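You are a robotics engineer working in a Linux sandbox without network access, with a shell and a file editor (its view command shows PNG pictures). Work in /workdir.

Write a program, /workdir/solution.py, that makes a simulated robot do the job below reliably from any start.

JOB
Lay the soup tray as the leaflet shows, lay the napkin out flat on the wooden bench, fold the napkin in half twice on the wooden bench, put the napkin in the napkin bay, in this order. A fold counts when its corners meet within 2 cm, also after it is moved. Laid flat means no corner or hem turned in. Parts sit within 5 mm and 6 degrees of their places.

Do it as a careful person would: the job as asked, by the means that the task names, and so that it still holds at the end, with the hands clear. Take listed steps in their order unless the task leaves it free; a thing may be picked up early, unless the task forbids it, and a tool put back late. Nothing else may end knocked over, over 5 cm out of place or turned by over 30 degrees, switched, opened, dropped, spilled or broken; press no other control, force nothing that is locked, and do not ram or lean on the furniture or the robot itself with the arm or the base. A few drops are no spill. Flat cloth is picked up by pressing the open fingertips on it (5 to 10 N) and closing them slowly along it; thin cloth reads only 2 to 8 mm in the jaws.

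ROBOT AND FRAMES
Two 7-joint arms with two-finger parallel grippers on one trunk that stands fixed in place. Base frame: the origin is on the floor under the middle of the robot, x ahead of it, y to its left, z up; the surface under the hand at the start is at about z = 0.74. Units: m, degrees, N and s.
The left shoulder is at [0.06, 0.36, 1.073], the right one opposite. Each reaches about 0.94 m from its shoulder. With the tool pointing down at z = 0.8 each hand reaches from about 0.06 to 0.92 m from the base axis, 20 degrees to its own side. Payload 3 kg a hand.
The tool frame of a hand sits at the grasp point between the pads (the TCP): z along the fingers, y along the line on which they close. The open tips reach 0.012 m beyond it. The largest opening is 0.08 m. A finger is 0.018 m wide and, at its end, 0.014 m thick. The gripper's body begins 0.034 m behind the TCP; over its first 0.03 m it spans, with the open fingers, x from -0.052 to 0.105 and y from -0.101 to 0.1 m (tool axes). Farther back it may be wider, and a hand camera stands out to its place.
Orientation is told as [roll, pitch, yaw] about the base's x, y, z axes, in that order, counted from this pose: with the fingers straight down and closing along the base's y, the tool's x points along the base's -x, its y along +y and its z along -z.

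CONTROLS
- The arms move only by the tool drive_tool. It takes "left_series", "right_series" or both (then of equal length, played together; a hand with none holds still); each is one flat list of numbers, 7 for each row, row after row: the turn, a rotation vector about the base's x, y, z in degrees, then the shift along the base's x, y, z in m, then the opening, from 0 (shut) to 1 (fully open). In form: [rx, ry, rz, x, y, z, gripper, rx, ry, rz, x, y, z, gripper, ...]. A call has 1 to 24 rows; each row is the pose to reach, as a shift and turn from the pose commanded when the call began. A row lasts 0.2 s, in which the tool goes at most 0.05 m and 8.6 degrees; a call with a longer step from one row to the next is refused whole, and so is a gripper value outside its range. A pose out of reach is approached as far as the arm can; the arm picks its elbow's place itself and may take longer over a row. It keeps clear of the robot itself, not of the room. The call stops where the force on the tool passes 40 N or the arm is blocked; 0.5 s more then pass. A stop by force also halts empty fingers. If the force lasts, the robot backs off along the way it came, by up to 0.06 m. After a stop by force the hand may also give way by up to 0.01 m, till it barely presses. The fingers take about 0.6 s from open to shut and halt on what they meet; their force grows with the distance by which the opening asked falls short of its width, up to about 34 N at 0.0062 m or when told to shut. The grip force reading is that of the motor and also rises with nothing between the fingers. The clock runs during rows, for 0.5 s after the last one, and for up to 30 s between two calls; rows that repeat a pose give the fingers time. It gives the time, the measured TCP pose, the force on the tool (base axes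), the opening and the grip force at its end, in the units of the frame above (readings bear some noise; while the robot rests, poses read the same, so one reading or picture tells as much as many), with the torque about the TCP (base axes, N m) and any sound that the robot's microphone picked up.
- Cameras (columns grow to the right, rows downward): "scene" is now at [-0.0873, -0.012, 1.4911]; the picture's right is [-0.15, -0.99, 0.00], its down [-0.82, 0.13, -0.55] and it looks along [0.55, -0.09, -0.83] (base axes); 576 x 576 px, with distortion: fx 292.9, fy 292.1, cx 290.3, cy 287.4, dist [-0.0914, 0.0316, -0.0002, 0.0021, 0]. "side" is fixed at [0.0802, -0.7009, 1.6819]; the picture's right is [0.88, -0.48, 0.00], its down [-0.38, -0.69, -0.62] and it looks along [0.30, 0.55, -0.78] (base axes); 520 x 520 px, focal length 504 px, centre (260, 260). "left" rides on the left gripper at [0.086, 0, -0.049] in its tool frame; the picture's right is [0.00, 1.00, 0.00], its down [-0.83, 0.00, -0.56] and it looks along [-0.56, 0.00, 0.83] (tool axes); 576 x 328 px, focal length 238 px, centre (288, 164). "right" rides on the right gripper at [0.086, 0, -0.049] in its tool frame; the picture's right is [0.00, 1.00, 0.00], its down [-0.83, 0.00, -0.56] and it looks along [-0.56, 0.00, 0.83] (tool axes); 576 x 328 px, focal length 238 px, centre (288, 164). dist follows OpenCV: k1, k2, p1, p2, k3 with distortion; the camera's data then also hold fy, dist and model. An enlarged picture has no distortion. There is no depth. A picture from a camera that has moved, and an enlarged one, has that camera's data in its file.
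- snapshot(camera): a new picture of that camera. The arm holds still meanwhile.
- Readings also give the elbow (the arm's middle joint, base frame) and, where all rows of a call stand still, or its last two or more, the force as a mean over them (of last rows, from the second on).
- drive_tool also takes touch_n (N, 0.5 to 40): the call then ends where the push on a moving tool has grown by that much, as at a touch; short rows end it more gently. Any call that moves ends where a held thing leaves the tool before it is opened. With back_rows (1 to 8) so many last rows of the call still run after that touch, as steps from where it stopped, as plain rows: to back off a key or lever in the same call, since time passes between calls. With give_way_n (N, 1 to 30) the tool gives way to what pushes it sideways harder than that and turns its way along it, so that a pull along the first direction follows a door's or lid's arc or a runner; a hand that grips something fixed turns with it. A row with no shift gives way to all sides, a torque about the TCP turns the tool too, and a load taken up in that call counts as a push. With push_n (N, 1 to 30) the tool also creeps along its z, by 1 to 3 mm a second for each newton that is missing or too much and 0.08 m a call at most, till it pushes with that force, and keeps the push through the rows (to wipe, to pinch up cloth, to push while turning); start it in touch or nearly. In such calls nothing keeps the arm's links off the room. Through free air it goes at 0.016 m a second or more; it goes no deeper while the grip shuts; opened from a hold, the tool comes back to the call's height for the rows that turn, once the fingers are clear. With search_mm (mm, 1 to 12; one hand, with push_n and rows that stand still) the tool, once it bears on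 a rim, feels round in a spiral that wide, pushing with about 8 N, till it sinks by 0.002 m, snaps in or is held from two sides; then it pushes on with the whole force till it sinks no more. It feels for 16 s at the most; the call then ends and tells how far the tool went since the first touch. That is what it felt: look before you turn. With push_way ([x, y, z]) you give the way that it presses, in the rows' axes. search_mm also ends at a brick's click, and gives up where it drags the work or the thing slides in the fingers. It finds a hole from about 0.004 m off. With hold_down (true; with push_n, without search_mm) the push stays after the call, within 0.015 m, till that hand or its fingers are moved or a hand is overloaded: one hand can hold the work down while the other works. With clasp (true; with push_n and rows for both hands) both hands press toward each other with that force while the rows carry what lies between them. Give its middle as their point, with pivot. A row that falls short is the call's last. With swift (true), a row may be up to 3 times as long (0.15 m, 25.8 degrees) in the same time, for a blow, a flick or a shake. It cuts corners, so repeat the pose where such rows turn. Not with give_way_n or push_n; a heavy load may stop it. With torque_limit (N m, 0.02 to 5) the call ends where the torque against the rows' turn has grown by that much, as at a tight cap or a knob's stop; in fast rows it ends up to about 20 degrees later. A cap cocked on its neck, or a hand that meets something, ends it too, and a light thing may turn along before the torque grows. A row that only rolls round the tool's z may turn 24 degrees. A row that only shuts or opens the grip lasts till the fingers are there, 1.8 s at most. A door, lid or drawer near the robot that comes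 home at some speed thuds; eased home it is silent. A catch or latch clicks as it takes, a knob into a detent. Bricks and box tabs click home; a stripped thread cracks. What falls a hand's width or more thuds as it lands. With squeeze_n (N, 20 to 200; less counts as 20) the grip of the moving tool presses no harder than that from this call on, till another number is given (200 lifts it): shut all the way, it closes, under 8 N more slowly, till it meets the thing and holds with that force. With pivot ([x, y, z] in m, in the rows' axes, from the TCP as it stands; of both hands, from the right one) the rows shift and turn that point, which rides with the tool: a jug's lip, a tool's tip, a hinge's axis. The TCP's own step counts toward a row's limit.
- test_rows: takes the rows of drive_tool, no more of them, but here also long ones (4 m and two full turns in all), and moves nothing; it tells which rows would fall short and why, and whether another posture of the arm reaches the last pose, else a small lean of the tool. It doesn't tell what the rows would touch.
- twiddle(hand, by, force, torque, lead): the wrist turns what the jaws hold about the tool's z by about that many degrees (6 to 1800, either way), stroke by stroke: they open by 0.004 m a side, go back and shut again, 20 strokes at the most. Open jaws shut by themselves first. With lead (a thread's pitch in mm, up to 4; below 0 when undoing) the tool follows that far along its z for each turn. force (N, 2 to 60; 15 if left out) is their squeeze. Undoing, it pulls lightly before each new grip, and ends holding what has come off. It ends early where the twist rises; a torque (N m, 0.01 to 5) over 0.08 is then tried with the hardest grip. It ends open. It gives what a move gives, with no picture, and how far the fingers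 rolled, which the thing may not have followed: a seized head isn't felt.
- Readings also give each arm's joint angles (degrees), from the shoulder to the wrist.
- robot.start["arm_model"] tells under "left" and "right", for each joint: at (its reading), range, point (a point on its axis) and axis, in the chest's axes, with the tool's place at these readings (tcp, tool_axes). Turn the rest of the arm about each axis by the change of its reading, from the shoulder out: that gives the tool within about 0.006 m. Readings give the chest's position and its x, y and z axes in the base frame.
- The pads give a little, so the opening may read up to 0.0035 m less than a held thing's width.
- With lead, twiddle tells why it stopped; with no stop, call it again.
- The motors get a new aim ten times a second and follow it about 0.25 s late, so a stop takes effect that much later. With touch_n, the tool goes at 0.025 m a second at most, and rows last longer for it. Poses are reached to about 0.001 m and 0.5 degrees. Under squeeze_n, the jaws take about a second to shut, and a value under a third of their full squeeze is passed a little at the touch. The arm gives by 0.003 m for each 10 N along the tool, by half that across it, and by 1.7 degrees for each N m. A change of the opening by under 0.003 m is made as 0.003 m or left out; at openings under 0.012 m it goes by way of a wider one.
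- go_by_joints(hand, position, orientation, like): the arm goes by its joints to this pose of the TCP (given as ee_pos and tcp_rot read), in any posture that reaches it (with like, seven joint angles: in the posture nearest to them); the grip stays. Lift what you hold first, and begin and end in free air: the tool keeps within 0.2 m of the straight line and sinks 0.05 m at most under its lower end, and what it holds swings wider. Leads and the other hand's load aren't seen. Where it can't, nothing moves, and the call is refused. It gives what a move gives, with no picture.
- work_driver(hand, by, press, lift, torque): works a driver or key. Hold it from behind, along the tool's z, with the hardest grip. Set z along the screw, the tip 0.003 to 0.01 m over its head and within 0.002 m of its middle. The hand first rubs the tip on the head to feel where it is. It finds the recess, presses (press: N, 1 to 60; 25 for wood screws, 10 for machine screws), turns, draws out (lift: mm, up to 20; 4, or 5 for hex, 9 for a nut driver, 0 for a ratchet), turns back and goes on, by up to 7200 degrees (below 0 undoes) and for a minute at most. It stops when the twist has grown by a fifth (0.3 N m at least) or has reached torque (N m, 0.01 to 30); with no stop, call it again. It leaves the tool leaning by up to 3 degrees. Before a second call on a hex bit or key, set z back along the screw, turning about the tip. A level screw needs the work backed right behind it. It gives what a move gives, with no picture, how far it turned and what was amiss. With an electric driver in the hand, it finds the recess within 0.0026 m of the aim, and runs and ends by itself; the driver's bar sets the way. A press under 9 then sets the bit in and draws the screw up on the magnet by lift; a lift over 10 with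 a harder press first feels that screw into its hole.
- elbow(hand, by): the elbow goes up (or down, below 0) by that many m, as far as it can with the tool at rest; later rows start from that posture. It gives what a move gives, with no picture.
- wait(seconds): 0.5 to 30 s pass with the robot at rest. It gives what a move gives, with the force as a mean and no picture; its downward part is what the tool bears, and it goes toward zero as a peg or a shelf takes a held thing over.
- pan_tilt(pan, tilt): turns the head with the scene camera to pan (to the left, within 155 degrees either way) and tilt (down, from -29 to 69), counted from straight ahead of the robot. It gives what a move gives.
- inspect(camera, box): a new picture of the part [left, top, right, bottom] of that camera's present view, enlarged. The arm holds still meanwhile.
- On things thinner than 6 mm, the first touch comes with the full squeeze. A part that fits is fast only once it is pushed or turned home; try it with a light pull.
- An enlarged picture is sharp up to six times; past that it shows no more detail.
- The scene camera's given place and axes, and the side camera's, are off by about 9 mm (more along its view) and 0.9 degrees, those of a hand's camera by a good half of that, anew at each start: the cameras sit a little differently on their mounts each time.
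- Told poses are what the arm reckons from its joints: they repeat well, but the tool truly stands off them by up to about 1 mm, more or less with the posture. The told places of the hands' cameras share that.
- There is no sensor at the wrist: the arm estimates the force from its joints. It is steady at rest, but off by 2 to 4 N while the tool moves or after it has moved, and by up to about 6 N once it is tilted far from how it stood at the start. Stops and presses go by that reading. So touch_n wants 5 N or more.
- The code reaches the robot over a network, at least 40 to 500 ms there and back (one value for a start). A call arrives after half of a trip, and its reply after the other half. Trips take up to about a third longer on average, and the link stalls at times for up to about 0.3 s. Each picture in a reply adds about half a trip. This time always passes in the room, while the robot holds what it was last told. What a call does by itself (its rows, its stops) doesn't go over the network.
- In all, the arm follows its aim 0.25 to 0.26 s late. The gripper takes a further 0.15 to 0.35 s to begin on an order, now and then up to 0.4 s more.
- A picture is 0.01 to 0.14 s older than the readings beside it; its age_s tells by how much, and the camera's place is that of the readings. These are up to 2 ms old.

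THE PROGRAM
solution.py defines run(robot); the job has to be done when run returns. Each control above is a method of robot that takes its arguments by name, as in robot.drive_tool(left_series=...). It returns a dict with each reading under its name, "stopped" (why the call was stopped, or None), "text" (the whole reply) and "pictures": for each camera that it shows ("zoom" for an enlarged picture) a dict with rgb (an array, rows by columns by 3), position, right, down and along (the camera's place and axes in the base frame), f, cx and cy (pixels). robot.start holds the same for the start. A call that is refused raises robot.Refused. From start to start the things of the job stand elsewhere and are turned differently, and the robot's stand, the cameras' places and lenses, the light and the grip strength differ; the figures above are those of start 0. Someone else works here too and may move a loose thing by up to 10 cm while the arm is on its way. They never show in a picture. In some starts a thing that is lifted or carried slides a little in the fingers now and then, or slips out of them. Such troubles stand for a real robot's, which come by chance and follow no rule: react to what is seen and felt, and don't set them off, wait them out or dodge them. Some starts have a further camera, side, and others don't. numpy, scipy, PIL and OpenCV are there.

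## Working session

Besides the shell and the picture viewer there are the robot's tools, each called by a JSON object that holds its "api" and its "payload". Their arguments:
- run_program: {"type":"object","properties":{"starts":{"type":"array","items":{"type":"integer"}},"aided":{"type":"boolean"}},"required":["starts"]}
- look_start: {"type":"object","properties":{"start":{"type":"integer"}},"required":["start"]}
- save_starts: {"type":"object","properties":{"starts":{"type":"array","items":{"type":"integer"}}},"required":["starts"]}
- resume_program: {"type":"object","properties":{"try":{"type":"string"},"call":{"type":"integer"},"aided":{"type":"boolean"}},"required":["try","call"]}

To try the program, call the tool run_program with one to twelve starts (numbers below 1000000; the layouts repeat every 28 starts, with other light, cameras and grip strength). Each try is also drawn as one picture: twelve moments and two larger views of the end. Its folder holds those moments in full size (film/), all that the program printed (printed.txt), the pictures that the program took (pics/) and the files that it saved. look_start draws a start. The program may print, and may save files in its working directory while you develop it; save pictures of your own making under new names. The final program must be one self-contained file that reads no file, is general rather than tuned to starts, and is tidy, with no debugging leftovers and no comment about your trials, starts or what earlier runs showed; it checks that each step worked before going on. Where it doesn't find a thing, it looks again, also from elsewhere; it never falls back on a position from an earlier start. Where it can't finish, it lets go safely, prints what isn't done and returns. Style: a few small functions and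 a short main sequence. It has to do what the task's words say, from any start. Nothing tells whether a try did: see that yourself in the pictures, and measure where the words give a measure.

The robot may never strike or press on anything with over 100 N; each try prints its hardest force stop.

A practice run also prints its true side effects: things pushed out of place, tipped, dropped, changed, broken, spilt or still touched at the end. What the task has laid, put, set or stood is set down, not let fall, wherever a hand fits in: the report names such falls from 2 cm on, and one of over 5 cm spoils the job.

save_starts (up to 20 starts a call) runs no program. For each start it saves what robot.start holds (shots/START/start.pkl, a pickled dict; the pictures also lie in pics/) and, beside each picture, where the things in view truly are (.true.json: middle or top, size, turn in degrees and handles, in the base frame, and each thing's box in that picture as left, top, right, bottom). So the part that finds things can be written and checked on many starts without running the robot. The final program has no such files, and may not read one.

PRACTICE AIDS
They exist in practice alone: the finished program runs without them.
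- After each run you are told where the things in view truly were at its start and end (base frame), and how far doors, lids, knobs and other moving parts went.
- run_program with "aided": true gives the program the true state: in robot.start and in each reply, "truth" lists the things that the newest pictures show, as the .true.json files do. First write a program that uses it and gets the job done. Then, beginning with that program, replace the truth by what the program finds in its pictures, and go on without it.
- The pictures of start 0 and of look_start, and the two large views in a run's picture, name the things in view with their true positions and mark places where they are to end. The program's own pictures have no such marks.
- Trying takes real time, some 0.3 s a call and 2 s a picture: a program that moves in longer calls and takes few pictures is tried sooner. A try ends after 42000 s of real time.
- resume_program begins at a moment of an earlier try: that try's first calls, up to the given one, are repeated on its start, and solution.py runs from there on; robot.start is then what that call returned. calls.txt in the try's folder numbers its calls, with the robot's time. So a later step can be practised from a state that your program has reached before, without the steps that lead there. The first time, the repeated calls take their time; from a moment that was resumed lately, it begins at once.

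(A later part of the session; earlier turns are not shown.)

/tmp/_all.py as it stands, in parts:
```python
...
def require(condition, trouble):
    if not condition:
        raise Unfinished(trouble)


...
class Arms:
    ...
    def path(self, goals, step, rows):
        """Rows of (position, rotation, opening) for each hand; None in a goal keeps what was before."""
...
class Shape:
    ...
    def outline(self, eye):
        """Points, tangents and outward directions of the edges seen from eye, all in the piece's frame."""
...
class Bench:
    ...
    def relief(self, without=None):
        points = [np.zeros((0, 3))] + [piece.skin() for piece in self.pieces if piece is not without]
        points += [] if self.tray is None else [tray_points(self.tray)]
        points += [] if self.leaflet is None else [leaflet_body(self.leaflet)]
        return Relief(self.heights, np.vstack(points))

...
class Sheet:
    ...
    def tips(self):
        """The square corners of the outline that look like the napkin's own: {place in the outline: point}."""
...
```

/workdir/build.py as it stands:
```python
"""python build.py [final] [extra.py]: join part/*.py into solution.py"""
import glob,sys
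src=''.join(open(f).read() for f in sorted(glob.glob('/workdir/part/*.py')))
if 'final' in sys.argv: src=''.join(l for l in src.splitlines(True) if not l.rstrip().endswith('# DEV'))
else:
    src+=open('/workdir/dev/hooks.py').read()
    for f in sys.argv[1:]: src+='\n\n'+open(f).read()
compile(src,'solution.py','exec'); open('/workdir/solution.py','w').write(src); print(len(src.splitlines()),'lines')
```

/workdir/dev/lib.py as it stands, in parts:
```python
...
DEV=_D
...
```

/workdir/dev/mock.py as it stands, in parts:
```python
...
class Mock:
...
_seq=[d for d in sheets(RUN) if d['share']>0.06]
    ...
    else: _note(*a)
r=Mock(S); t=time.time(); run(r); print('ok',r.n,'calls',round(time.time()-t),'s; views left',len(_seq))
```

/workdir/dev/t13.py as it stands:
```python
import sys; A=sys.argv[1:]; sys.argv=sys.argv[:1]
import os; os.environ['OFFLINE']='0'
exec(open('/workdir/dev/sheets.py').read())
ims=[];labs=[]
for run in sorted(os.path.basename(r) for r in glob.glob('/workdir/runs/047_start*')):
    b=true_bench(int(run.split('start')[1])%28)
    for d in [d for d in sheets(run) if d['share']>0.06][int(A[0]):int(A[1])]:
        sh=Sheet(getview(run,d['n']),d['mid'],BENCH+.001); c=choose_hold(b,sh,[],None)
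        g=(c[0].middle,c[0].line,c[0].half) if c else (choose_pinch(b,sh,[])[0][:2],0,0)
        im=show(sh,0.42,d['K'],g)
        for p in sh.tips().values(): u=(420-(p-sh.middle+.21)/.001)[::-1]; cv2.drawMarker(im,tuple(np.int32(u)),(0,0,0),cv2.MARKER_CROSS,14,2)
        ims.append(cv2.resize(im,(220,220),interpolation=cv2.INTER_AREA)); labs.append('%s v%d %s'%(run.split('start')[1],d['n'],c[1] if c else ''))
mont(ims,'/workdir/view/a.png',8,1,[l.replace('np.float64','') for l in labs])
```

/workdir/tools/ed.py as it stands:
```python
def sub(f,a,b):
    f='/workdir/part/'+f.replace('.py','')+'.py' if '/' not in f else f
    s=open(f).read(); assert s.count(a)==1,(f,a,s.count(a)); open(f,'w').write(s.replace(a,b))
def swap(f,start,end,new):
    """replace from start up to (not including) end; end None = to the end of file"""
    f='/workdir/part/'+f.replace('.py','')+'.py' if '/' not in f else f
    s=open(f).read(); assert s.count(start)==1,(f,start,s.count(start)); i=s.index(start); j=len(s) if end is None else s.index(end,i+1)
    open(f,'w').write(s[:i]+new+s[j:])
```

View /workdir/view/a.png

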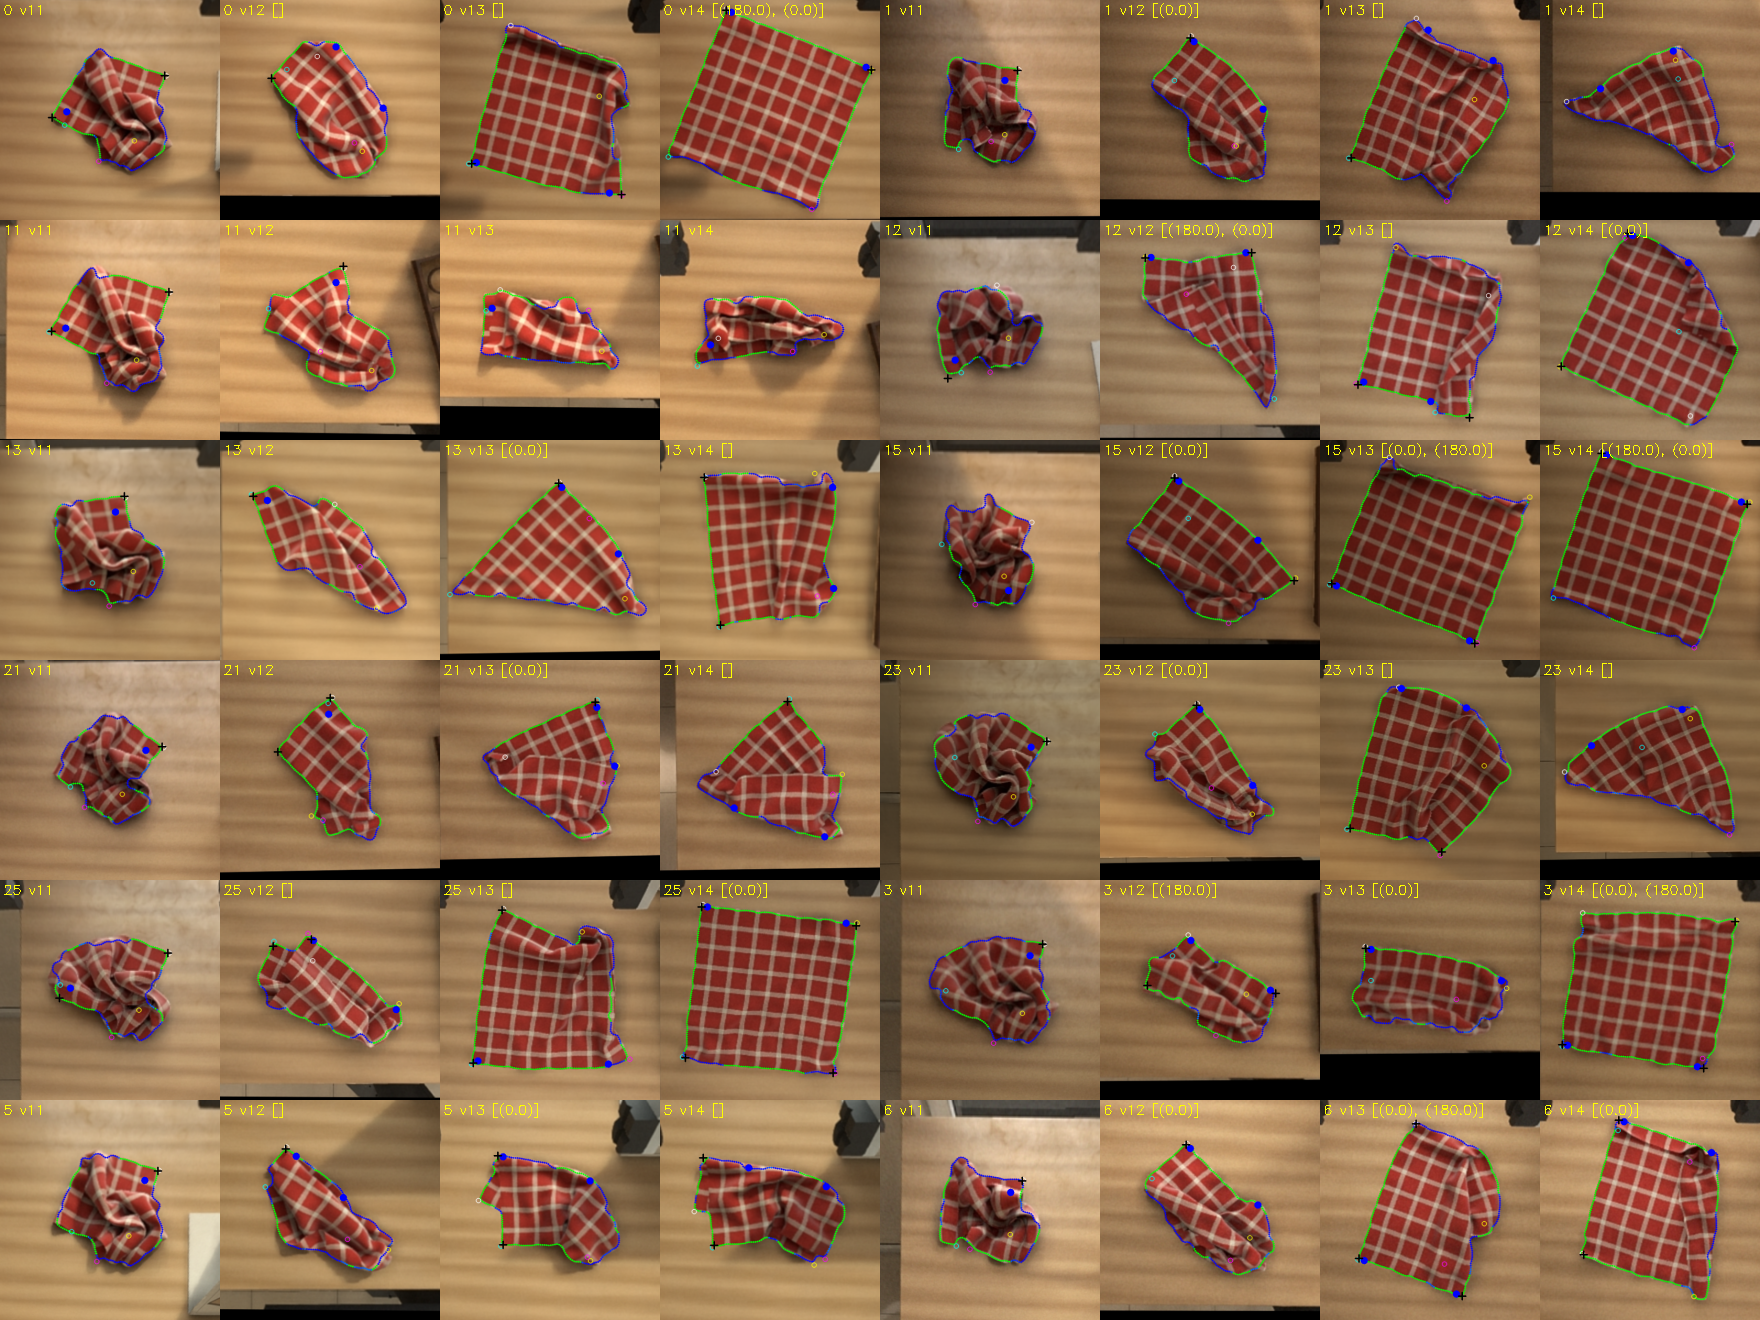

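```bash
cd /workdir; python - <<'E'
import sys; sys.path.insert(0,'/workdir/tools')
from ed import sub,swap
sub('82_spreading','''    relief, tips, points, count = bench.relief(), sheet.tips(), sheet.outline.copy(), len(sheet.outline)
    for k, point in tips.items():
        points[k] = point
    first, steps = (index.ravel() for index in np.mgrid[0:count, 36:min(count // 2, 82) + 1])
    final, is_tip = (first + steps) % count, np.isin(np.arange(count), list(tips))
''','''    relief, points, count = bench.relief(), sheet.outline.copy(), len(sheet.outline)
    is_tip = np.zeros(count, bool)
    for k, point in sheet.tips().items():
        points[np.arange(k - 2, k + 3) % count], is_tip[np.arange(k - 2, k + 3) % count] = point, True
    first, steps = (index.ravel() for index in np.mgrid[0:count, 36:min(count // 2, 82) + 1])
    final = (first + steps) % count
''')
sub('82_spreading','len(tips))  # DEV','is_tip.sum() // 5)  # DEV')
E
cat > dev/t14.py <<'E'
_seq[:]=[dict(n=n,mid=m) for n,m in []] or _seq
E
python - <<'E'
import re
s=open('/workdir/dev/mock.py').read()
s=s.replace("r=Mock(S);","if 'NOREQ' in os.environ:\n    def require(c,t): pass\nr=Mock(S);")
open('/workdir/dev/mock.py','w').write(s)
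E
NOREQ=1 V=1 python dev/mock.py 047_start25 dev/cloth_run.py 2>&1 | grep -vE "^  go|^repose|^  view|pinched|hang|opened|half|sheet|low|down" | cut -c1-150 | head -30
```

```text
start 25 /workdir
knob {'tilt': 0, 'push': 12} 0.013 0.04
choice 0.035 None 2
by one 0.03176 ([0.839 0.4436] 0.6)
choice 0.2711 (([0.4929 0.2535] 50.77 -1 0.08954) (0) 0) 2
lay ([0.5598 0.1484] 10 -1 0.08954) 1.593
choice 0.2137 (([0.3821 0.3105] 89.41 1 0.1237) (0) 3.305) 2
lay ([0.4149 0.3787] 80 1 0.1237) 1.676
flat? 0.9681 [0.3021 0.2988 0.2891 0.2908] [0.0066 0.0028 0.0086 0.0031] 0.8496
STAGE 0 t=70 NAP open 0.95 top 0.750 d [290, 293, 294, 296, 420, 409] K [[628, 161, 741], [341, 203, 742], [372, 494, 742], [663, 455, 747]]
fold 1 ([0.3509 0.3482] 84.88 1 0.1336) 3.708 ([0.46 0.3376] 90 1 0.139) 0
strip [0.1413 0.3063 0.1503 0.3126] [0.1426 0.1021] 0.4969
STAGE 1 t=99 NAP open 0.51 top 0.769 d [28, 299, 12, 302, 314, 288] K [[326, 275, 747], [334, 301, 741], [626, 366, 741], [615, 362, 741]]
edge -0.2084 -15.29 [0.6188 0.368 0.3206 0.3003 0.3579 0.164 0.6585 0.223]
edge -0.2271 -15.17 [0.5745 0.3453 0.4268 0.2856 0.4638 0.1492 0.6138 0.2003]
edge -0.2271 -15.17 [0.5745 0.3453 0.4268 0.2856 0.4638 0.1492 0.6138 0.2003]
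edge -0.2271 -15.17 [0.5745 0.3453 0.4268 0.2856 0.4638 0.1492 0.6138 0.2003]
TROUBLE the napkin could not be brought to the bench's edge
choice 0.2111 (([0.5888 0.2848] 101.7 -1 0.06134) (0) 0.2694) 2
lay ([0.5875 0.1533] 10 -1 0.06134) 1.909
choice 0.2111 (([0.5888 0.2848] 101.7 -1 0.06134) (0) 0.2694) 2
lay ([0.5875 0.1533] 10 -1 0.06134) 1.909
choice 0.2111 (([0.5888 0.2848] 101.7 -1 0.06134) (0) 0.2694) 2
lay ([0.5875 0.1533] 10 -1 0.06134) 1.909
choice 0.2111 (([0.5888 0.2848] 101.7 -1 0.06134) (0) 0.2694) 2
lay ([0.5875 0.1533] 10 -1 0.06134) 1.909
choice 0.2111 (([0.5888 0.2848] 101.7 -1 0.06134) (0) 0.2694) 2
lay ([0.5875 0.1533] 10 -1 0.06134) 1.909
by one -0.8975 ([0.5606 0.3317] 0)
choice 0.2111 (([0.5888 0.2848] 101.7 -1 0.06134) (0) 0.2694) 2
```

```bash
cd /workdir; python - <<'E'
s=open('/workdir/dev/mock.py').read()
s=s.replace("    def require(c,t): pass\n","""    def require(c,t): pass
    _bte=bring_to_edge
    def bring_to_edge(bench,sheet,way):
        try: return _bte(bench,sheet,way)
        except Unfinished:
            L=.3 if way==90 else .15; y=bench.left+JUT
            return np.array([[.58,y],[.43,y],[.43,y-L],[.58,y-L]])
""")
open('/workdir/dev/mock.py','w').write(s)
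E
NOREQ=1 V=1 python dev/mock.py 047_start25 dev/cloth_run.py 2>&1 | sed -n '/STAGE 1/,$p' | grep -vE "^repose|^  view|pinched|hang|opened|half|sheet|low|down|edge|push_n" | cut -c1-120 | tail -32;  python build.py dev/cloth_run.py
```

```text
quarter [0.1669 0.1766 0.1808 0.1585] 0.3097
STAGE 2 t=133 NAP open 0.31 top 0.776 d [69, 44, 3, 31, 33, 44] K [[413, 267, 745], [437, 332, 741], [438, 288, 741], [4
  go t=134.5 r=6   (l [0.5028 0.2547 0.91] [0 -0.0002 53.11] err 0 [0 0 0] 0.05 0)
  go t=135.3 r=6   (l [0.5028 0.2547 0.766] [0 -0.0001 53.11] err 0 [0 0 0] 0.05 0)
  go t=140.2 r=6   (l [0.5028 0.4996 0.85] [0.0002 0 -53.11] err 0 [0 0 0] 0.05 0)
  go t=141.5 r=6   (l [0.5133 0.2689 0.91] [0.0001 -0.0001 7.587] err 0 [0 0 0] 0.05 0)
  go t=142.3 r=6   (l [0.5133 0.2689 0.766] [0.0001 -0.0001 7.587] err 0 [0 0 0] 0.05 0)
  go t=146.2 r=6   (l [0.5133 0.4996 0.85] [0.0001 -0.0001 -7.587] err 0 [0 0 0] 0.05 0)
  go t=147.1 r=7   (l [0.5133 0.2689 0.91] [0.0001 -0.0001 7.587] err 0 [0 0 0] 0.05 0)
  go t=147.9 r=7   (l [0.5133 0.2689 0.766] [0.0001 -0.0001 7.587] err 0 [0 0 0] 0.05 0)
  go t=151.8 r=7   (l [0.5133 0.4996 0.85] [0.0001 -0.0001 -7.587] err 0 [0 0 0] 0.05 0)
  go t=152.7 r=7   (l [0.5133 0.2689 0.91] [0.0001 -0.0001 7.587] err 0 [0 0 0] 0.05 0)
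  go t=153.5 r=7   (l [0.5133 0.2689 0.766] [0.0001 -0.0001 7.587] err 0 [0 0 0] 0.05 0)
  go t=157.4 r=7   (l [0.5133 0.4996 0.85] [0.0001 -0.0001 -7.587] err 0 [0 0 0] 0.05 0)
  go t=158.5 r=7   (l [0.492 0.6205 0.8463] [-60 0 -0] err 0 [0 0 0] 0.07 0)
  go t=159.5 r=7   (l [0.492 0.5405 0.7423] [-60 0 -0] err 0 [0 0 0] 0.07 0)
  go t=160.6 r=7   (l [0.492 0.556 0.7495] [-60 0 -0] err 0 [0 0 0] 0.008 0)
  go t=161.2 r=7   (l [0.492 0.556 0.7495] [-60 0 0] err 0 [0 0 0] 0.002 30)
  face (0.002 0.08)
bay (184.5 274.5 12) 0.8
  go t=162.9 r=8   (l [0.492 0.4276 1.022] [0.0001 -0.0001 -0] err 0 [0 0 0] 0.002 30)
  go t=164.7 r=8   (l [0.6298 -0.127 1.028] [12 0 -85.5] err 0 [0 0 0] 0.002 30)
  go t=165.7 r=8   (l [0.6298 -0.127 0.9057] [12 0 -85.5] err 0 [0 0 0] 0.002 30)
  go t=167.5 r=8   (l [0.5072 -0.1366 0.7737] [12 0 -85.5] err 0 [0 0 0] 0.002 30)
  in bay (0.002 0.08)
  go t=168.3 r=8   (l [0.5072 -0.1366 0.7737] [12 0 -85.5] err 0 [0 0 0] 0.016 0)
  go t=168.8 r=8   (l [0.4933 -0.1377 0.7757] [12 0 -85.5] err 0 [0 0 0] 0.016 0)
  go t=169.4 r=8   (l [0.4891 -0.1381 0.8496] [12 0 -85.5] err 0 [0 0 0] 0.016 0)
laid [0.1669 0.1766 0.1808 0.1585] [0.5011 0.1074]
STAGE 3 t=169 NAP open 0.31 top 0.776 d [69, 44, 3, 31, 33, 44] K [[413, 267, 745], [437, 332, 741], [438, 288, 741], [4
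DONE
ok 118 calls 9 s; views left 1
1852 lines
```

{"api": "run_program", "payload": {"starts": [0,1,3,5,6,11,12,13,15,21,23,25], "aided": true}}

```text
start 0: the program ran to its end; ended at 567 s after 307 calls; force stops 1, the hardest at 48 N; side effects: none; picture: runs/060_start0/film.png
truly, at the start (base frame, m): soup tray middle [0.437, -0.112, 0.751], turned 179.0 degrees; straw bowl stand middle [0.308, -0.379, 0.762], turned -90.0 degrees; clay soup bowl middle [0.313, -0.507, 0.781], turned -90.0 degrees; soup bowl lid middle [0.423, -0.463, 0.771], turned -90.0 degrees; sauce dish middle [0.555, -0.424, 0.767], turned -90.0 degrees; sauce dish middle [0.556, -0.514, 0.767], turned -90.0 degrees; sauce dish middle [0.459, -0.584, 0.762], turned 88.0 degrees; cork coaster middle [0.414, -0.359, 0.757], turned -90.0 degrees; red clay tumbler middle [0.498, -0.358, 0.786], turned -90.0 degrees; salt shaker middle [0.662, -0.369, 0.769], turned -43.0 degrees; napkin middle [0.795, 0.342, 0.754], its own corners [[0.754, 0.314, 0.741], [0.715, 0.382, 0.741], [0.784, 0.447, 0.75], [0.878, 0.253, 0.741]], 35% lying open; wooden bench top [0.63, -0.1, 0.74], turned -90.0 degrees; napkin bay top [0.499, -0.066, 0.746], turned 179.0 degrees; tray leaflet middle [0.782, -0.052, 0.873], turned -92.0 degrees; table ware board middle [0.42, -0.445, 0.745], turned -90.0 degrees
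truly, at the end (base frame, m): soup tray middle [0.437, -0.112, 0.751], turned 179.0 degrees; straw bowl stand middle [0.308, -0.379, 0.762], turned -90.0 degrees; clay soup bowl middle [0.313, -0.507, 0.781], turned -90.0 degrees; soup bowl lid middle [0.423, -0.463, 0.771], turned -90.0 degrees; sauce dish middle [0.555, -0.424, 0.767], turned -90.0 degrees; sauce dish middle [0.556, -0.514, 0.767], turned -90.0 degrees; sauce dish middle [0.459, -0.584, 0.762], turned 88.0 degrees; cork coaster middle [0.414, -0.359, 0.757], turned -90.0 degrees; red clay tumbler middle [0.498, -0.358, 0.786], turned -90.0 degrees; salt shaker middle [0.662, -0.369, 0.769], turned -43.0 degrees; napkin middle [0.453, 0.205, 0.748], its own corners [[0.427, 0.36, 0.741], [0.392, 0.207, 0.753], [0.587, 0.204, 0.748], [0.374, 0.167, 0.747]], 36% lying open; wooden bench top [0.63, -0.1, 0.74], turned -90.0 degrees; napkin bay top [0.499, -0.066, 0.746], turned 179.0 degrees; table ware board middle [0.42, -0.445, 0.745], turned -90.0 degrees; tray leaflet middle [0.782, -0.052, 0.873], turned -92.0 degrees

start 1: the program ran to its end; ended at 582 s after 268 calls; force stops 0; side effects: none; picture: runs/060_start1/film.png
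truly, at the start (base frame, m): soup tray middle [0.436, -0.153, 0.751], turned -178.0 degrees; straw bowl stand middle [0.281, -0.448, 0.762], turned -131.0 degrees; clay soup bowl middle [0.294, -0.688, 0.777], turned -140.0 degrees; soup bowl lid middle [0.443, -0.563, 0.771], turned -90.0 degrees; sauce dish middle [0.644, -0.555, 0.757], turned 13.0 degrees; sauce dish middle [0.577, -0.662, 0.767], turned 66.0 degrees; sauce dish middle [0.498, -0.635, 0.767], turned -90.0 degrees; cork coaster middle [0.43, -0.409, 0.754], turned 9.0 degrees; red clay tumbler middle [0.518, -0.459, 0.786], turned -90.0 degrees; salt shaker middle [0.656, -0.468, 0.769], turned -126.0 degrees; napkin middle [0.785, 0.268, 0.756], its own corners [[0.752, 0.24, 0.741], [0.739, 0.266, 0.772], [0.724, 0.328, 0.741], [0.876, 0.213, 0.741]], 28% lying open; wooden bench top [0.63, -0.2, 0.74], turned -90.0 degrees; napkin bay top [0.497, -0.105, 0.746], turned -178.0 degrees; tray leaflet middle [0.78, -0.171, 0.873], turned -90.0 degrees; table ware board middle [0.44, -0.545, 0.745], turned -90.0 degrees
truly, at the end (base frame, m): soup tray middle [0.436, -0.153, 0.751], turned -178.0 degrees; straw bowl stand middle [0.281, -0.448, 0.762], turned -131.0 degrees; clay soup bowl middle [0.294, -0.688, 0.777], turned -140.0 degrees; soup bowl lid middle [0.443, -0.563, 0.771], turned -90.0 degrees; sauce dish middle [0.644, -0.555, 0.757], turned 13.0 degrees; sauce dish middle [0.577, -0.662, 0.767], turned 66.0 degrees; sauce dish middle [0.498, -0.635, 0.767], turned -90.0 degrees; cork coaster middle [0.43, -0.409, 0.754], turned 9.0 degrees; red clay tumbler middle [0.518, -0.459, 0.786], turned -90.0 degrees; salt shaker middle [0.656, -0.468, 0.769], turned -126.0 degrees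; napkin middle [0.564, 0.26, 0.75], its own corners [[0.534, 0.208, 0.746], [0.619, 0.347, 0.746], [0.448, 0.25, 0.741], [0.515, 0.177, 0.741]], 39% lying open; wooden bench top [0.63, -0.2, 0.74], turned -90.0 degrees; napkin bay top [0.497, -0.105, 0.746], turned -178.0 degrees; tray leaflet middle [0.78, -0.171, 0.873], turned -90.0 degrees

start 3: the program ran to its end; ended at 585 s after 306 calls; force stops 0; side effects: none; picture: runs/060_start3/film.png
truly, at the start (base frame, m): soup tray middle [0.492, -0.069, 0.751], turned -87.0 degrees; straw bowl stand middle [0.356, -0.434, 0.762], turned 20.0 degrees; clay soup bowl middle [0.339, -0.6, 0.781], turned -91.0 degrees; soup bowl lid middle [0.493, -0.513, 0.771], turned -90.0 degrees; sauce dish middle [0.715, -0.531, 0.757], turned -73.0 degrees; sauce dish middle [0.625, -0.565, 0.767], turned -90.0 degrees; sauce dish middle [0.548, -0.585, 0.767], turned -90.0 degrees; cork coaster middle [0.484, -0.409, 0.757], turned -90.0 degrees; red clay tumbler middle [0.7, -0.407, 0.776], turned 179.0 degrees; salt shaker middle [0.556, -0.427, 0.779], turned 12.0 degrees; napkin middle [0.81, 0.344, 0.754], its own corners [[0.778, 0.307, 0.741], [0.721, 0.362, 0.741], [0.821, 0.453, 0.741], [0.91, 0.265, 0.741]], 38% lying open; wooden bench top [0.68, -0.15, 0.74], turned -90.0 degrees; napkin bay top [0.442, -0.009, 0.746], turned -87.0 degrees; table ware board middle [0.49, -0.495, 0.745], turned -90.0 degrees; tray leaflet middle [0.817, -0.114, 0.873], turned -82.0 degrees
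truly, at the end (base frame, m): soup tray middle [0.492, -0.069, 0.751], turned -87.0 degrees; straw bowl stand middle [0.356, -0.434, 0.762], turned 20.0 degrees; clay soup bowl middle [0.339, -0.6, 0.781], turned -91.0 degrees; soup bowl lid middle [0.493, -0.513, 0.771], turned -90.0 degrees; sauce dish middle [0.715, -0.531, 0.757], turned -73.0 degrees; sauce dish middle [0.625, -0.565, 0.767], turned -90.0 degrees; sauce dish middle [0.548, -0.585, 0.767], turned -90.0 degrees; cork coaster middle [0.484, -0.409, 0.757], turned -90.0 degrees; red clay tumbler middle [0.7, -0.407, 0.776], turned 179.0 degrees; salt shaker middle [0.556, -0.427, 0.779], turned 12.0 degrees; napkin middle [0.562, 0.355, 0.754], its own corners [[0.56, 0.311, 0.741], [0.653, 0.424, 0.748], [0.463, 0.354, 0.742], [0.492, 0.268, 0.741]], 27% lying open; wooden bench top [0.68, -0.15, 0.74], turned -90.0 degrees; napkin bay top [0.442, -0.009, 0.746], turned -87.0 degrees; table ware board middle [0.49, -0.495, 0.745], turned -90.0 degrees

start 5: the program ran to its end; ended at 578 s after 226 calls; force stops 0; side effects: none; picture: runs/060_start5/film.png
truly, at the start (base frame, m): soup tray middle [0.422, -0.096, 0.751], turned -95.0 degrees; straw bowl stand middle [0.294, -0.4, 0.762], turned 126.0 degrees; clay soup bowl middle [0.288, -0.564, 0.781], turned -72.0 degrees; soup bowl lid middle [0.443, -0.463, 0.771], turned -90.0 degrees; sauce dish middle [0.658, -0.497, 0.757], turned -161.0 degrees; sauce dish middle [0.572, -0.581, 0.762], turned 173.0 degrees; sauce dish middle [0.392, -0.589, 0.763], turned 172.0 degrees; cork coaster middle [0.459, -0.348, 0.757], turned 71.0 degrees; red clay tumbler middle [0.584, -0.498, 0.786], turned -1.0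 degrees; salt shaker middle [0.671, -0.373, 0.769], turned 136.0 degrees; napkin middle [0.798, 0.344, 0.754], its own corners [[0.763, 0.317, 0.741], [0.714, 0.378, 0.742], [0.771, 0.426, 0.744], [0.888, 0.259, 0.741]], 34% lying open; wooden bench top [0.63, -0.1, 0.74], turned -90.0 degrees; napkin bay top [0.381, -0.03, 0.746], turned -95.0 degrees; tray leaflet middle [0.706, -0.007, 0.873], turned -91.0 degrees; table ware board middle [0.44, -0.445, 0.745], turned -90.0 degrees
truly, at the end (base frame, m): soup tray middle [0.422, -0.096, 0.751], turned -95.0 degrees; straw bowl stand middle [0.294, -0.4, 0.762], turned 126.0 degrees; clay soup bowl middle [0.288, -0.564, 0.781], turned -72.0 degrees; soup bowl lid middle [0.443, -0.463, 0.771], turned -90.0 degrees; sauce dish middle [0.658, -0.497, 0.757], turned -161.0 degrees; sauce dish middle [0.572, -0.581, 0.762], turned 173.0 degrees; sauce dish middle [0.392, -0.589, 0.763], turned 172.0 degrees; cork coaster middle [0.459, -0.348, 0.757], turned 71.0 degrees; red clay tumbler middle [0.584, -0.498, 0.786], turned -1.0 degrees; salt shaker middle [0.671, -0.373, 0.769], turned 136.0 degrees; napkin middle [0.535, 0.414, 0.751], its own corners [[0.69, 0.373, 0.741], [0.623, 0.393, 0.762], [0.449, 0.304, 0.741], [0.413, 0.371, 0.745]], 38% lying open; wooden bench top [0.63, -0.1, 0.74], turned -90.0 degrees; napkin bay top [0.381, -0.03, 0.746], turned -95.0 degrees; table ware board middle [0.44, -0.445, 0.745], turned -90.0 degrees; tray leaflet middle [0.706, -0.007, 0.873], turned -91.0 degrees

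start 6: the program ran to its end; ended at 577 s after 275 calls; force stops 0; side effects: none; picture: runs/060_start6/film.png
truly, at the start (base frame, m): soup tray middle [0.454, -0.077, 0.751], turned -97.0 degrees; straw bowl stand middle [0.269, -0.413, 0.762], turned -96.0 degrees; clay soup bowl middle [0.304, -0.546, 0.781], turned -171.0 degrees; soup bowl lid middle [0.432, -0.456, 0.771], turned -88.0 degrees; sauce dish middle [0.563, -0.413, 0.767], turned -88.0 degrees; sauce dish middle [0.541, -0.547, 0.767], turned -50.0 degrees; sauce dish middle [0.429, -0.552, 0.767], turned -81.0 degrees; cork coaster middle [0.42, -0.352, 0.757], turned -88.0 degrees; red clay tumbler middle [0.504, -0.349, 0.786], turned -88.0 degrees; salt shaker middle [0.664, -0.412, 0.769], turned 148.0 degrees; napkin middle [0.834, 0.411, 0.758], its own corners [[0.805, 0.379, 0.741], [0.777, 0.456, 0.78], [0.783, 0.482, 0.741], [0.909, 0.354, 0.741]], 26% lying open; wooden bench top [0.63, -0.1, 0.74], turned -90.0 degrees; napkin bay top [0.414, -0.01, 0.746], turned -97.0 degrees; tray leaflet middle [0.785, -0.052, 0.873], turned -101.0 degrees; table ware board middle [0.429, -0.438, 0.745], turned -88.0 degrees
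truly, at the end (base frame, m): soup tray middle [0.454, -0.077, 0.751], turned -97.0 degrees; straw bowl stand middle [0.269, -0.413, 0.762], turned -96.0 degrees; clay soup bowl middle [0.304, -0.546, 0.781], turned -171.0 degrees; soup bowl lid middle [0.432, -0.456, 0.771], turned -88.0 degrees; sauce dish middle [0.563, -0.413, 0.767], turned -88.0 degrees; sauce dish middle [0.541, -0.547, 0.767], turned -50.0 degrees; sauce dish middle [0.429, -0.552, 0.767], turned -81.0 degrees; cork coaster middle [0.42, -0.352, 0.757], turned -88.0 degrees; red clay tumbler middle [0.504, -0.349, 0.786], turned -88.0 degrees; salt shaker middle [0.664, -0.412, 0.769], turned 148.0 degrees; napkin middle [0.666, 0.317, 0.75], its own corners [[0.745, 0.432, 0.744], [0.614, 0.362, 0.761], [0.62, 0.174, 0.741], [0.57, 0.233, 0.747]], 34% lying open; wooden bench top [0.63, -0.1, 0.74], turned -90.0 degrees; napkin bay top [0.414, -0.01, 0.746], turned -97.0 degrees; table ware board middle [0.429, -0.438, 0.745], turned -88.0 degrees

start 11: the program ran to its end; ended at 597 s after 279 calls; force stops 0; side effects: none; picture: runs/060_start11/film.png
truly, at the start (base frame, m): soup tray middle [0.439, 0.071, 0.751], turned -75.0 degrees; straw bowl stand middle [0.305, -0.295, 0.762], turned -86.0 degrees; clay soup bowl middle [0.296, -0.448, 0.781], turned -156.0 degrees; soup bowl lid middle [0.425, -0.371, 0.771], turned -86.0 degrees; sauce dish middle [0.566, -0.275, 0.767], turned 21.0 degrees; sauce dish middle [0.56, -0.415, 0.767], turned -86.0 degrees; sauce dish middle [0.553, -0.487, 0.757], turned 91.0 degrees; cork coaster middle [0.409, -0.268, 0.757], turned -86.0 degrees; red clay tumbler middle [0.489, -0.255, 0.786], turned 1.0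 degrees; salt shaker middle [0.648, -0.347, 0.769], turned -42.0 degrees; napkin middle [0.774, 0.465, 0.754], its own corners [[0.736, 0.44, 0.741], [0.692, 0.497, 0.753], [0.79, 0.607, 0.741], [0.866, 0.376, 0.741]], 37% lying open; wooden bench top [0.63, 0.0, 0.74], turned -90.0 degrees; napkin bay top [0.377, 0.119, 0.746], turned -75.0 degrees; tray leaflet middle [0.778, 0.003, 0.873], turned -88.0 degrees; table ware board middle [0.421, -0.354, 0.745], turned -86.0 degrees
truly, at the end (base frame, m): soup tray middle [0.439, 0.071, 0.751], turned -75.0 degrees; straw bowl stand middle [0.305, -0.295, 0.762], turned -86.0 degrees; clay soup bowl middle [0.296, -0.448, 0.781], turned -156.0 degrees; soup bowl lid middle [0.425, -0.371, 0.771], turned -86.0 degrees; sauce dish middle [0.566, -0.275, 0.767], turned 21.0 degrees; sauce dish middle [0.56, -0.415, 0.767], turned -86.0 degrees; sauce dish middle [0.553, -0.487, 0.757], turned 91.0 degrees; cork coaster middle [0.409, -0.268, 0.757], turned -86.0 degrees; red clay tumbler middle [0.489, -0.255, 0.786], turned 1.0 degrees; salt shaker middle [0.648, -0.347, 0.769], turned -42.0 degrees; napkin middle [0.565, 0.463, 0.749], its own corners [[0.564, 0.474, 0.75], [0.706, 0.585, 0.746], [0.511, 0.428, 0.747], [0.431, 0.338, 0.752]], 49% lying open; wooden bench top [0.63, 0.0, 0.74], turned -90.0 degrees; napkin bay top [0.377, 0.119, 0.746], turned -75.0 degrees; table ware board middle [0.421, -0.354, 0.745], turned -86.0 degrees

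start 12: the program ran to its end; ended at 586 s after 290 calls; force stops 0; side effects: none; picture: runs/060_start12/film.png
truly, at the start (base frame, m): soup tray middle [0.433, -0.073, 0.751], turned 5.0 degrees; straw bowl stand middle [0.305, -0.374, 0.762], turned 52.0 degrees; clay soup bowl middle [0.305, -0.55, 0.781], turned 17.0 degrees; soup bowl lid middle [0.443, -0.463, 0.771], turned -90.0 degrees; sauce dish middle [0.602, -0.441, 0.767], turned 36.0 degrees; sauce dish middle [0.547, -0.539, 0.767], turned 5.0 degrees; sauce dish middle [0.464, -0.589, 0.757], turned 120.0 degrees; cork coaster middle [0.425, -0.344, 0.757], turned 43.0 degrees; red clay tumbler middle [0.518, -0.359, 0.786], turned -90.0 degrees; salt shaker middle [0.646, -0.365, 0.756], turned 85.0 degrees; napkin middle [0.852, 0.368, 0.756], its own corners [[0.838, 0.331, 0.741], [0.773, 0.366, 0.748], [0.772, 0.421, 0.743], [0.939, 0.353, 0.741]], 27% lying open; wooden bench top [0.63, -0.1, 0.74], turned -90.0 degrees; napkin bay top [0.375, -0.125, 0.746], turned 5.0 degrees; tray leaflet middle [0.768, -0.049, 0.873], turned -81.0 degrees; table ware board middle [0.44, -0.445, 0.745], turned -90.0 degrees
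truly, at the end (base frame, m): soup tray middle [0.433, -0.073, 0.751], turned 5.0 degrees; straw bowl stand middle [0.305, -0.374, 0.762], turned 52.0 degrees; clay soup bowl middle [0.305, -0.55, 0.781], turned 17.0 degrees; soup bowl lid middle [0.443, -0.463, 0.771], turned -90.0 degrees; sauce dish middle [0.602, -0.441, 0.767], turned 36.0 degrees; sauce dish middle [0.547, -0.539, 0.767], turned 5.0 degrees; sauce dish middle [0.464, -0.589, 0.757], turned 120.0 degrees; cork coaster middle [0.425, -0.344, 0.757], turned 43.0 degrees; red clay tumbler middle [0.518, -0.359, 0.786], turned -90.0 degrees; salt shaker middle [0.646, -0.365, 0.756], turned 85.0 degrees; napkin middle [0.57, 0.462, 0.755], its own corners [[0.525, 0.428, 0.742], [0.637, 0.489, 0.74], [0.666, 0.493, 0.743], [0.551, 0.39, 0.741]], 25% lying open; wooden bench top [0.63, -0.1, 0.74], turned -90.0 degrees; napkin bay top [0.375, -0.125, 0.746], turned 5.0 degrees; table ware board middle [0.44, -0.445, 0.745], turned -90.0 degrees

start 13: the program ran to its end; ended at 569 s after 268 calls; force stops 0; side effects: none; picture: runs/060_start13/film.png
truly, at the start (base frame, m): soup tray middle [0.462, -0.02, 0.751], turned 87.0 degrees; straw bowl stand middle [0.328, -0.379, 0.762], turned -90.0 degrees; clay soup bowl middle [0.284, -0.579, 0.778], turned 178.0 degrees; soup bowl lid middle [0.443, -0.463, 0.771], turned -90.0 degrees; sauce dish middle [0.681, -0.464, 0.757], turned 21.0 degrees; sauce dish middle [0.541, -0.559, 0.767], turned 68.0 degrees; sauce dish middle [0.413, -0.584, 0.762], turned -105.0 degrees; cork coaster middle [0.434, -0.359, 0.757], turned -90.0 degrees; red clay tumbler middle [0.518, -0.359, 0.786], turned -90.0 degrees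; salt shaker middle [0.65, -0.393, 0.757], turned 80.0 degrees; napkin middle [0.815, 0.351, 0.755], its own corners [[0.795, 0.305, 0.741], [0.729, 0.351, 0.741], [0.773, 0.383, 0.772], [0.936, 0.32, 0.742]], 33% lying open; wooden bench top [0.63, -0.1, 0.74], turned -90.0 degrees; napkin bay top [0.505, -0.085, 0.746], turned 87.0 degrees; tray leaflet middle [0.773, -0.177, 0.873], turned -94.0 degrees; table ware board middle [0.44, -0.445, 0.745], turned -90.0 degrees
truly, at the end (base frame, m): soup tray middle [0.462, -0.02, 0.751], turned 87.0 degrees; straw bowl stand middle [0.328, -0.379, 0.762], turned -90.0 degrees; clay soup bowl middle [0.284, -0.579, 0.778], turned 178.0 degrees; soup bowl lid middle [0.443, -0.463, 0.771], turned -90.0 degrees; sauce dish middle [0.681, -0.464, 0.757], turned 21.0 degrees; sauce dish middle [0.541, -0.559, 0.767], turned 68.0 degrees; sauce dish middle [0.413, -0.584, 0.762], turned -105.0 degrees; cork coaster middle [0.434, -0.359, 0.757], turned -90.0 degrees; red clay tumbler middle [0.518, -0.359, 0.786], turned -90.0 degrees; salt shaker middle [0.65, -0.393, 0.757], turned 80.0 degrees; napkin middle [0.682, 0.37, 0.752], its own corners [[0.629, 0.357, 0.741], [0.733, 0.438, 0.741], [0.639, 0.346, 0.741], [0.535, 0.267, 0.743]], 35% lying open; wooden bench top [0.63, -0.1, 0.74], turned -90.0 degrees; napkin bay top [0.505, -0.085, 0.746], turned 87.0 degrees; table ware board middle [0.44, -0.445, 0.745], turned -90.0 degrees; tray leaflet middle [0.773, -0.177, 0.873], turned -94.0 degrees

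start 15: the program ran to its end; ended at 577 s after 280 calls; force stops 0; side effects: none; picture: runs/060_start15/film.png
truly, at the start (base frame, m): soup tray middle [0.434, -0.018, 0.751], turned 180.0 degrees; straw bowl stand middle [0.313, -0.355, 0.762], turned 7.0 degrees; clay soup bowl middle [0.335, -0.506, 0.781], turned -90.0 degrees; soup bowl lid middle [0.446, -0.463, 0.771], turned -90.0 degrees; sauce dish middle [0.584, -0.436, 0.767], turned 104.0 degrees; sauce dish middle [0.578, -0.515, 0.767], turned -90.0 degrees; sauce dish middle [0.473, -0.583, 0.762], turned -125.0 degrees; cork coaster middle [0.454, -0.337, 0.757], turned 110.0 degrees; red clay tumbler middle [0.675, -0.489, 0.776], turned 44.0 degrees; salt shaker middle [0.582, -0.275, 0.756], turned 3.0 degrees; napkin middle [0.821, 0.38, 0.758], its own corners [[0.789, 0.348, 0.74], [0.735, 0.403, 0.741], [0.85, 0.467, 0.741], [0.892, 0.295, 0.741]], 27% lying open; wooden bench top [0.63, -0.1, 0.74], turned -90.0 degrees; napkin bay top [0.496, 0.028, 0.746], turned 180.0 degrees; tray leaflet middle [0.777, -0.057, 0.873], turned -81.0 degrees; table ware board middle [0.444, -0.445, 0.745], turned -90.0 degrees
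truly, at the end (base frame, m): soup tray middle [0.434, -0.018, 0.751], turned 180.0 degrees; straw bowl stand middle [0.313, -0.355, 0.762], turned 7.0 degrees; clay soup bowl middle [0.335, -0.506, 0.781], turned -90.0 degrees; soup bowl lid middle [0.446, -0.463, 0.771], turned -90.0 degrees; sauce dish middle [0.584, -0.436, 0.767], turned 104.0 degrees; sauce dish middle [0.578, -0.515, 0.767], turned -90.0 degrees; sauce dish middle [0.473, -0.583, 0.762], turned -125.0 degrees; cork coaster middle [0.454, -0.337, 0.757], turned 110.0 degrees; red clay tumbler middle [0.675, -0.489, 0.776], turned 44.0 degrees; salt shaker middle [0.582, -0.275, 0.756], turned 3.0 degrees; napkin middle [0.611, 0.383, 0.753], its own corners [[0.656, 0.509, 0.743], [0.604, 0.276, 0.752], [0.569, 0.283, 0.745], [0.523, 0.401, 0.741]], 32% lying open; wooden bench top [0.63, -0.1, 0.74], turned -90.0 degrees; napkin bay top [0.496, 0.028, 0.746], turned 180.0 degrees; table ware board middle [0.444, -0.445, 0.745], turned -90.0 degrees

start 21: the program ran to its end; ended at 581 s after 293 calls; force stops 0; side effects: none; picture: runs/060_start21/film.png
truly, at the start (base frame, m): soup tray middle [0.446, -0.054, 0.751], turned 100.0 degrees; straw bowl stand middle [0.318, -0.383, 0.762], turned -88.0 degrees; clay soup bowl middle [0.327, -0.511, 0.781], turned -88.0 degrees; soup bowl lid middle [0.436, -0.462, 0.771], turned -88.0 degrees; sauce dish middle [0.654, -0.365, 0.757], turned -71.0 degrees; sauce dish middle [0.57, -0.509, 0.767], turned -88.0 degrees; sauce dish middle [0.458, -0.588, 0.757], turned 119.0 degrees; cork coaster middle [0.423, -0.359, 0.757], turned -88.0 degrees; red clay tumbler middle [0.507, -0.356, 0.786], turned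 -88.0 degrees; salt shaker middle [0.572, -0.349, 0.779], turned -88.0 degrees; napkin middle [0.81, 0.37, 0.757], its own corners [[0.773, 0.35, 0.741], [0.748, 0.422, 0.741], [0.787, 0.449, 0.743], [0.862, 0.271, 0.741]], 29% lying open; wooden bench top [0.63, -0.1, 0.74], turned -90.0 degrees; napkin bay top [0.503, -0.107, 0.746], turned 100.0 degrees; tray leaflet middle [0.783, -0.066, 0.873], turned -100.0 degrees; table ware board middle [0.433, -0.444, 0.745], turned -88.0 degrees
truly, at the end (base frame, m): soup tray middle [0.446, -0.054, 0.751], turned 100.0 degrees; straw bowl stand middle [0.318, -0.383, 0.762], turned -88.0 degrees; clay soup bowl middle [0.327, -0.511, 0.781], turned -88.0 degrees; soup bowl lid middle [0.436, -0.462, 0.771], turned -88.0 degrees; sauce dish middle [0.654, -0.365, 0.757], turned -71.0 degrees; sauce dish middle [0.57, -0.509, 0.767], turned -88.0 degrees; sauce dish middle [0.458, -0.588, 0.757], turned 119.0 degrees; cork coaster middle [0.423, -0.359, 0.757], turned -88.0 degrees; red clay tumbler middle [0.507, -0.356, 0.786], turned -88.0 degrees; salt shaker middle [0.572, -0.349, 0.779], turned -88.0 degrees; napkin middle [0.505, 0.36, 0.752], its own corners [[0.536, 0.276, 0.757], [0.58, 0.416, 0.744], [0.559, 0.398, 0.741], [0.383, 0.349, 0.741]], 36% lying open; wooden bench top [0.63, -0.1, 0.74], turned -90.0 degrees; napkin bay top [0.503, -0.107, 0.746], turned 100.0 degrees; table ware board middle [0.433, -0.444, 0.745], turned -88.0 degrees

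start 23: the program ran to its end; ended at 561 s after 260 calls; force stops 0; side effects: none; picture: runs/060_start23/film.png
truly, at the start (base frame, m): soup tray middle [0.482, -0.157, 0.751], turned 105.0 degrees; straw bowl stand middle [0.378, -0.429, 0.762], turned -90.0 degrees; clay soup bowl middle [0.337, -0.583, 0.781], turned 19.0 degrees; soup bowl lid middle [0.493, -0.513, 0.771], turned -90.0 degrees; sauce dish middle [0.703, -0.463, 0.757], turned 74.0 degrees; sauce dish middle [0.61, -0.639, 0.757], turned 112.0 degrees; sauce dish middle [0.515, -0.63, 0.762], turned -37.0 degrees; cork coaster middle [0.484, -0.409, 0.757], turned -90.0 degrees; red clay tumbler middle [0.698, -0.551, 0.776], turned 100.0 degrees; salt shaker middle [0.633, -0.405, 0.779], turned -90.0 degrees; napkin middle [0.831, 0.359, 0.756], its own corners [[0.792, 0.322, 0.741], [0.745, 0.39, 0.748], [0.867, 0.434, 0.746], [0.898, 0.257, 0.741]], 36% lying open; wooden bench top [0.68, -0.15, 0.74], turned -90.0 degrees; napkin bay top [0.543, -0.205, 0.746], turned 105.0 degrees; tray leaflet middle [0.835, -0.19, 0.873], turned -102.0 degrees; table ware board middle [0.49, -0.495, 0.745], turned -90.0 degrees
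truly, at the end (base frame, m): soup tray middle [0.482, -0.157, 0.751], turned 105.0 degrees; straw bowl stand middle [0.378, -0.429, 0.762], turned -90.0 degrees; clay soup bowl middle [0.337, -0.583, 0.781], turned 19.0 degrees; soup bowl lid middle [0.493, -0.513, 0.771], turned -90.0 degrees; sauce dish middle [0.703, -0.463, 0.757], turned 74.0 degrees; sauce dish middle [0.61, -0.639, 0.757], turned 112.0 degrees; sauce dish middle [0.515, -0.63, 0.762], turned -37.0 degrees; cork coaster middle [0.484, -0.409, 0.757], turned -90.0 degrees; red clay tumbler middle [0.698, -0.551, 0.776], turned 100.0 degrees; salt shaker middle [0.633, -0.405, 0.779], turned -90.0 degrees; napkin middle [0.551, 0.273, 0.752], its own corners [[0.473, 0.172, 0.743], [0.481, 0.159, 0.751], [0.65, 0.233, 0.741], [0.573, 0.334, 0.764]], 36% lying open; wooden bench top [0.68, -0.15, 0.74], turned -90.0 degrees; napkin bay top [0.543, -0.205, 0.746], turned 105.0 degrees; table ware board middle [0.49, -0.495, 0.745], turned -90.0 degrees

start 25: the program ran to its end; ended at 221 s after 103 calls; force stops 0; side effects: napkin on the floor; picture: runs/060_start25/film.png
truly, at the start (base frame, m): soup tray middle [0.504, -0.088, 0.751], turned 95.0 degrees; straw bowl stand middle [0.378, -0.387, 0.762], turned -87.0 degrees; clay soup bowl middle [0.353, -0.53, 0.781], turned 116.0 degrees; soup bowl lid middle [0.492, -0.51, 0.771], turned -92.0 degrees; sauce dish middle [0.637, -0.489, 0.767], turned 69.0 degrees; sauce dish middle [0.622, -0.566, 0.767], turned -92.0 degrees; sauce dish middle [0.545, -0.583, 0.767], turned -92.0 degrees; cork coaster middle [0.486, -0.406, 0.757], turned -92.0 degrees; red clay tumbler middle [0.593, -0.38, 0.786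], turned -164.0 degrees; salt shaker middle [0.716, -0.45, 0.769], turned -102.0 degrees; napkin middle [0.826, 0.347, 0.756], its own corners [[0.795, 0.313, 0.741], [0.743, 0.365, 0.751], [0.843, 0.463, 0.741], [0.904, 0.255, 0.741]], 35% lying open; wooden bench top [0.68, -0.15, 0.74], turned -90.0 degrees; napkin bay top [0.556, -0.146, 0.746], turned 95.0 degrees; table ware board middle [0.49, -0.492, 0.745], turned -92.0 degrees; tray leaflet middle [0.835, -0.103, 0.873], turned -82.0 degrees
truly, at the end (base frame, m): soup tray middle [0.504, -0.088, 0.751], turned 95.0 degrees; straw bowl stand middle [0.378, -0.387, 0.762], turned -87.0 degrees; clay soup bowl middle [0.353, -0.53, 0.781], turned 116.0 degrees; soup bowl lid middle [0.492, -0.51, 0.771], turned -92.0 degrees; sauce dish middle [0.637, -0.489, 0.767], turned 69.0 degrees; sauce dish middle [0.622, -0.566, 0.767], turned -92.0 degrees; sauce dish middle [0.545, -0.583, 0.767], turned -92.0 degrees; cork coaster middle [0.486, -0.406, 0.757], turned -92.0 degrees; red clay tumbler middle [0.593, -0.38, 0.786], turned -164.0 degrees; salt shaker middle [0.716, -0.45, 0.769], turned -102.0 degrees; napkin middle [0.487, 0.598, 0.014], its own corners [[0.566, 0.687, 0.001], [0.472, 0.518, 0.021], [0.403, 0.527, 0.001], [0.538, 0.66, 0.003]], 27% lying open; wooden bench top [0.68, -0.15, 0.74], turned -90.0 degrees; napkin bay top [0.556, -0.146, 0.746], turned 95.0 degrees; table ware board middle [0.49, -0.492, 0.745], turned -92.0 degrees
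```

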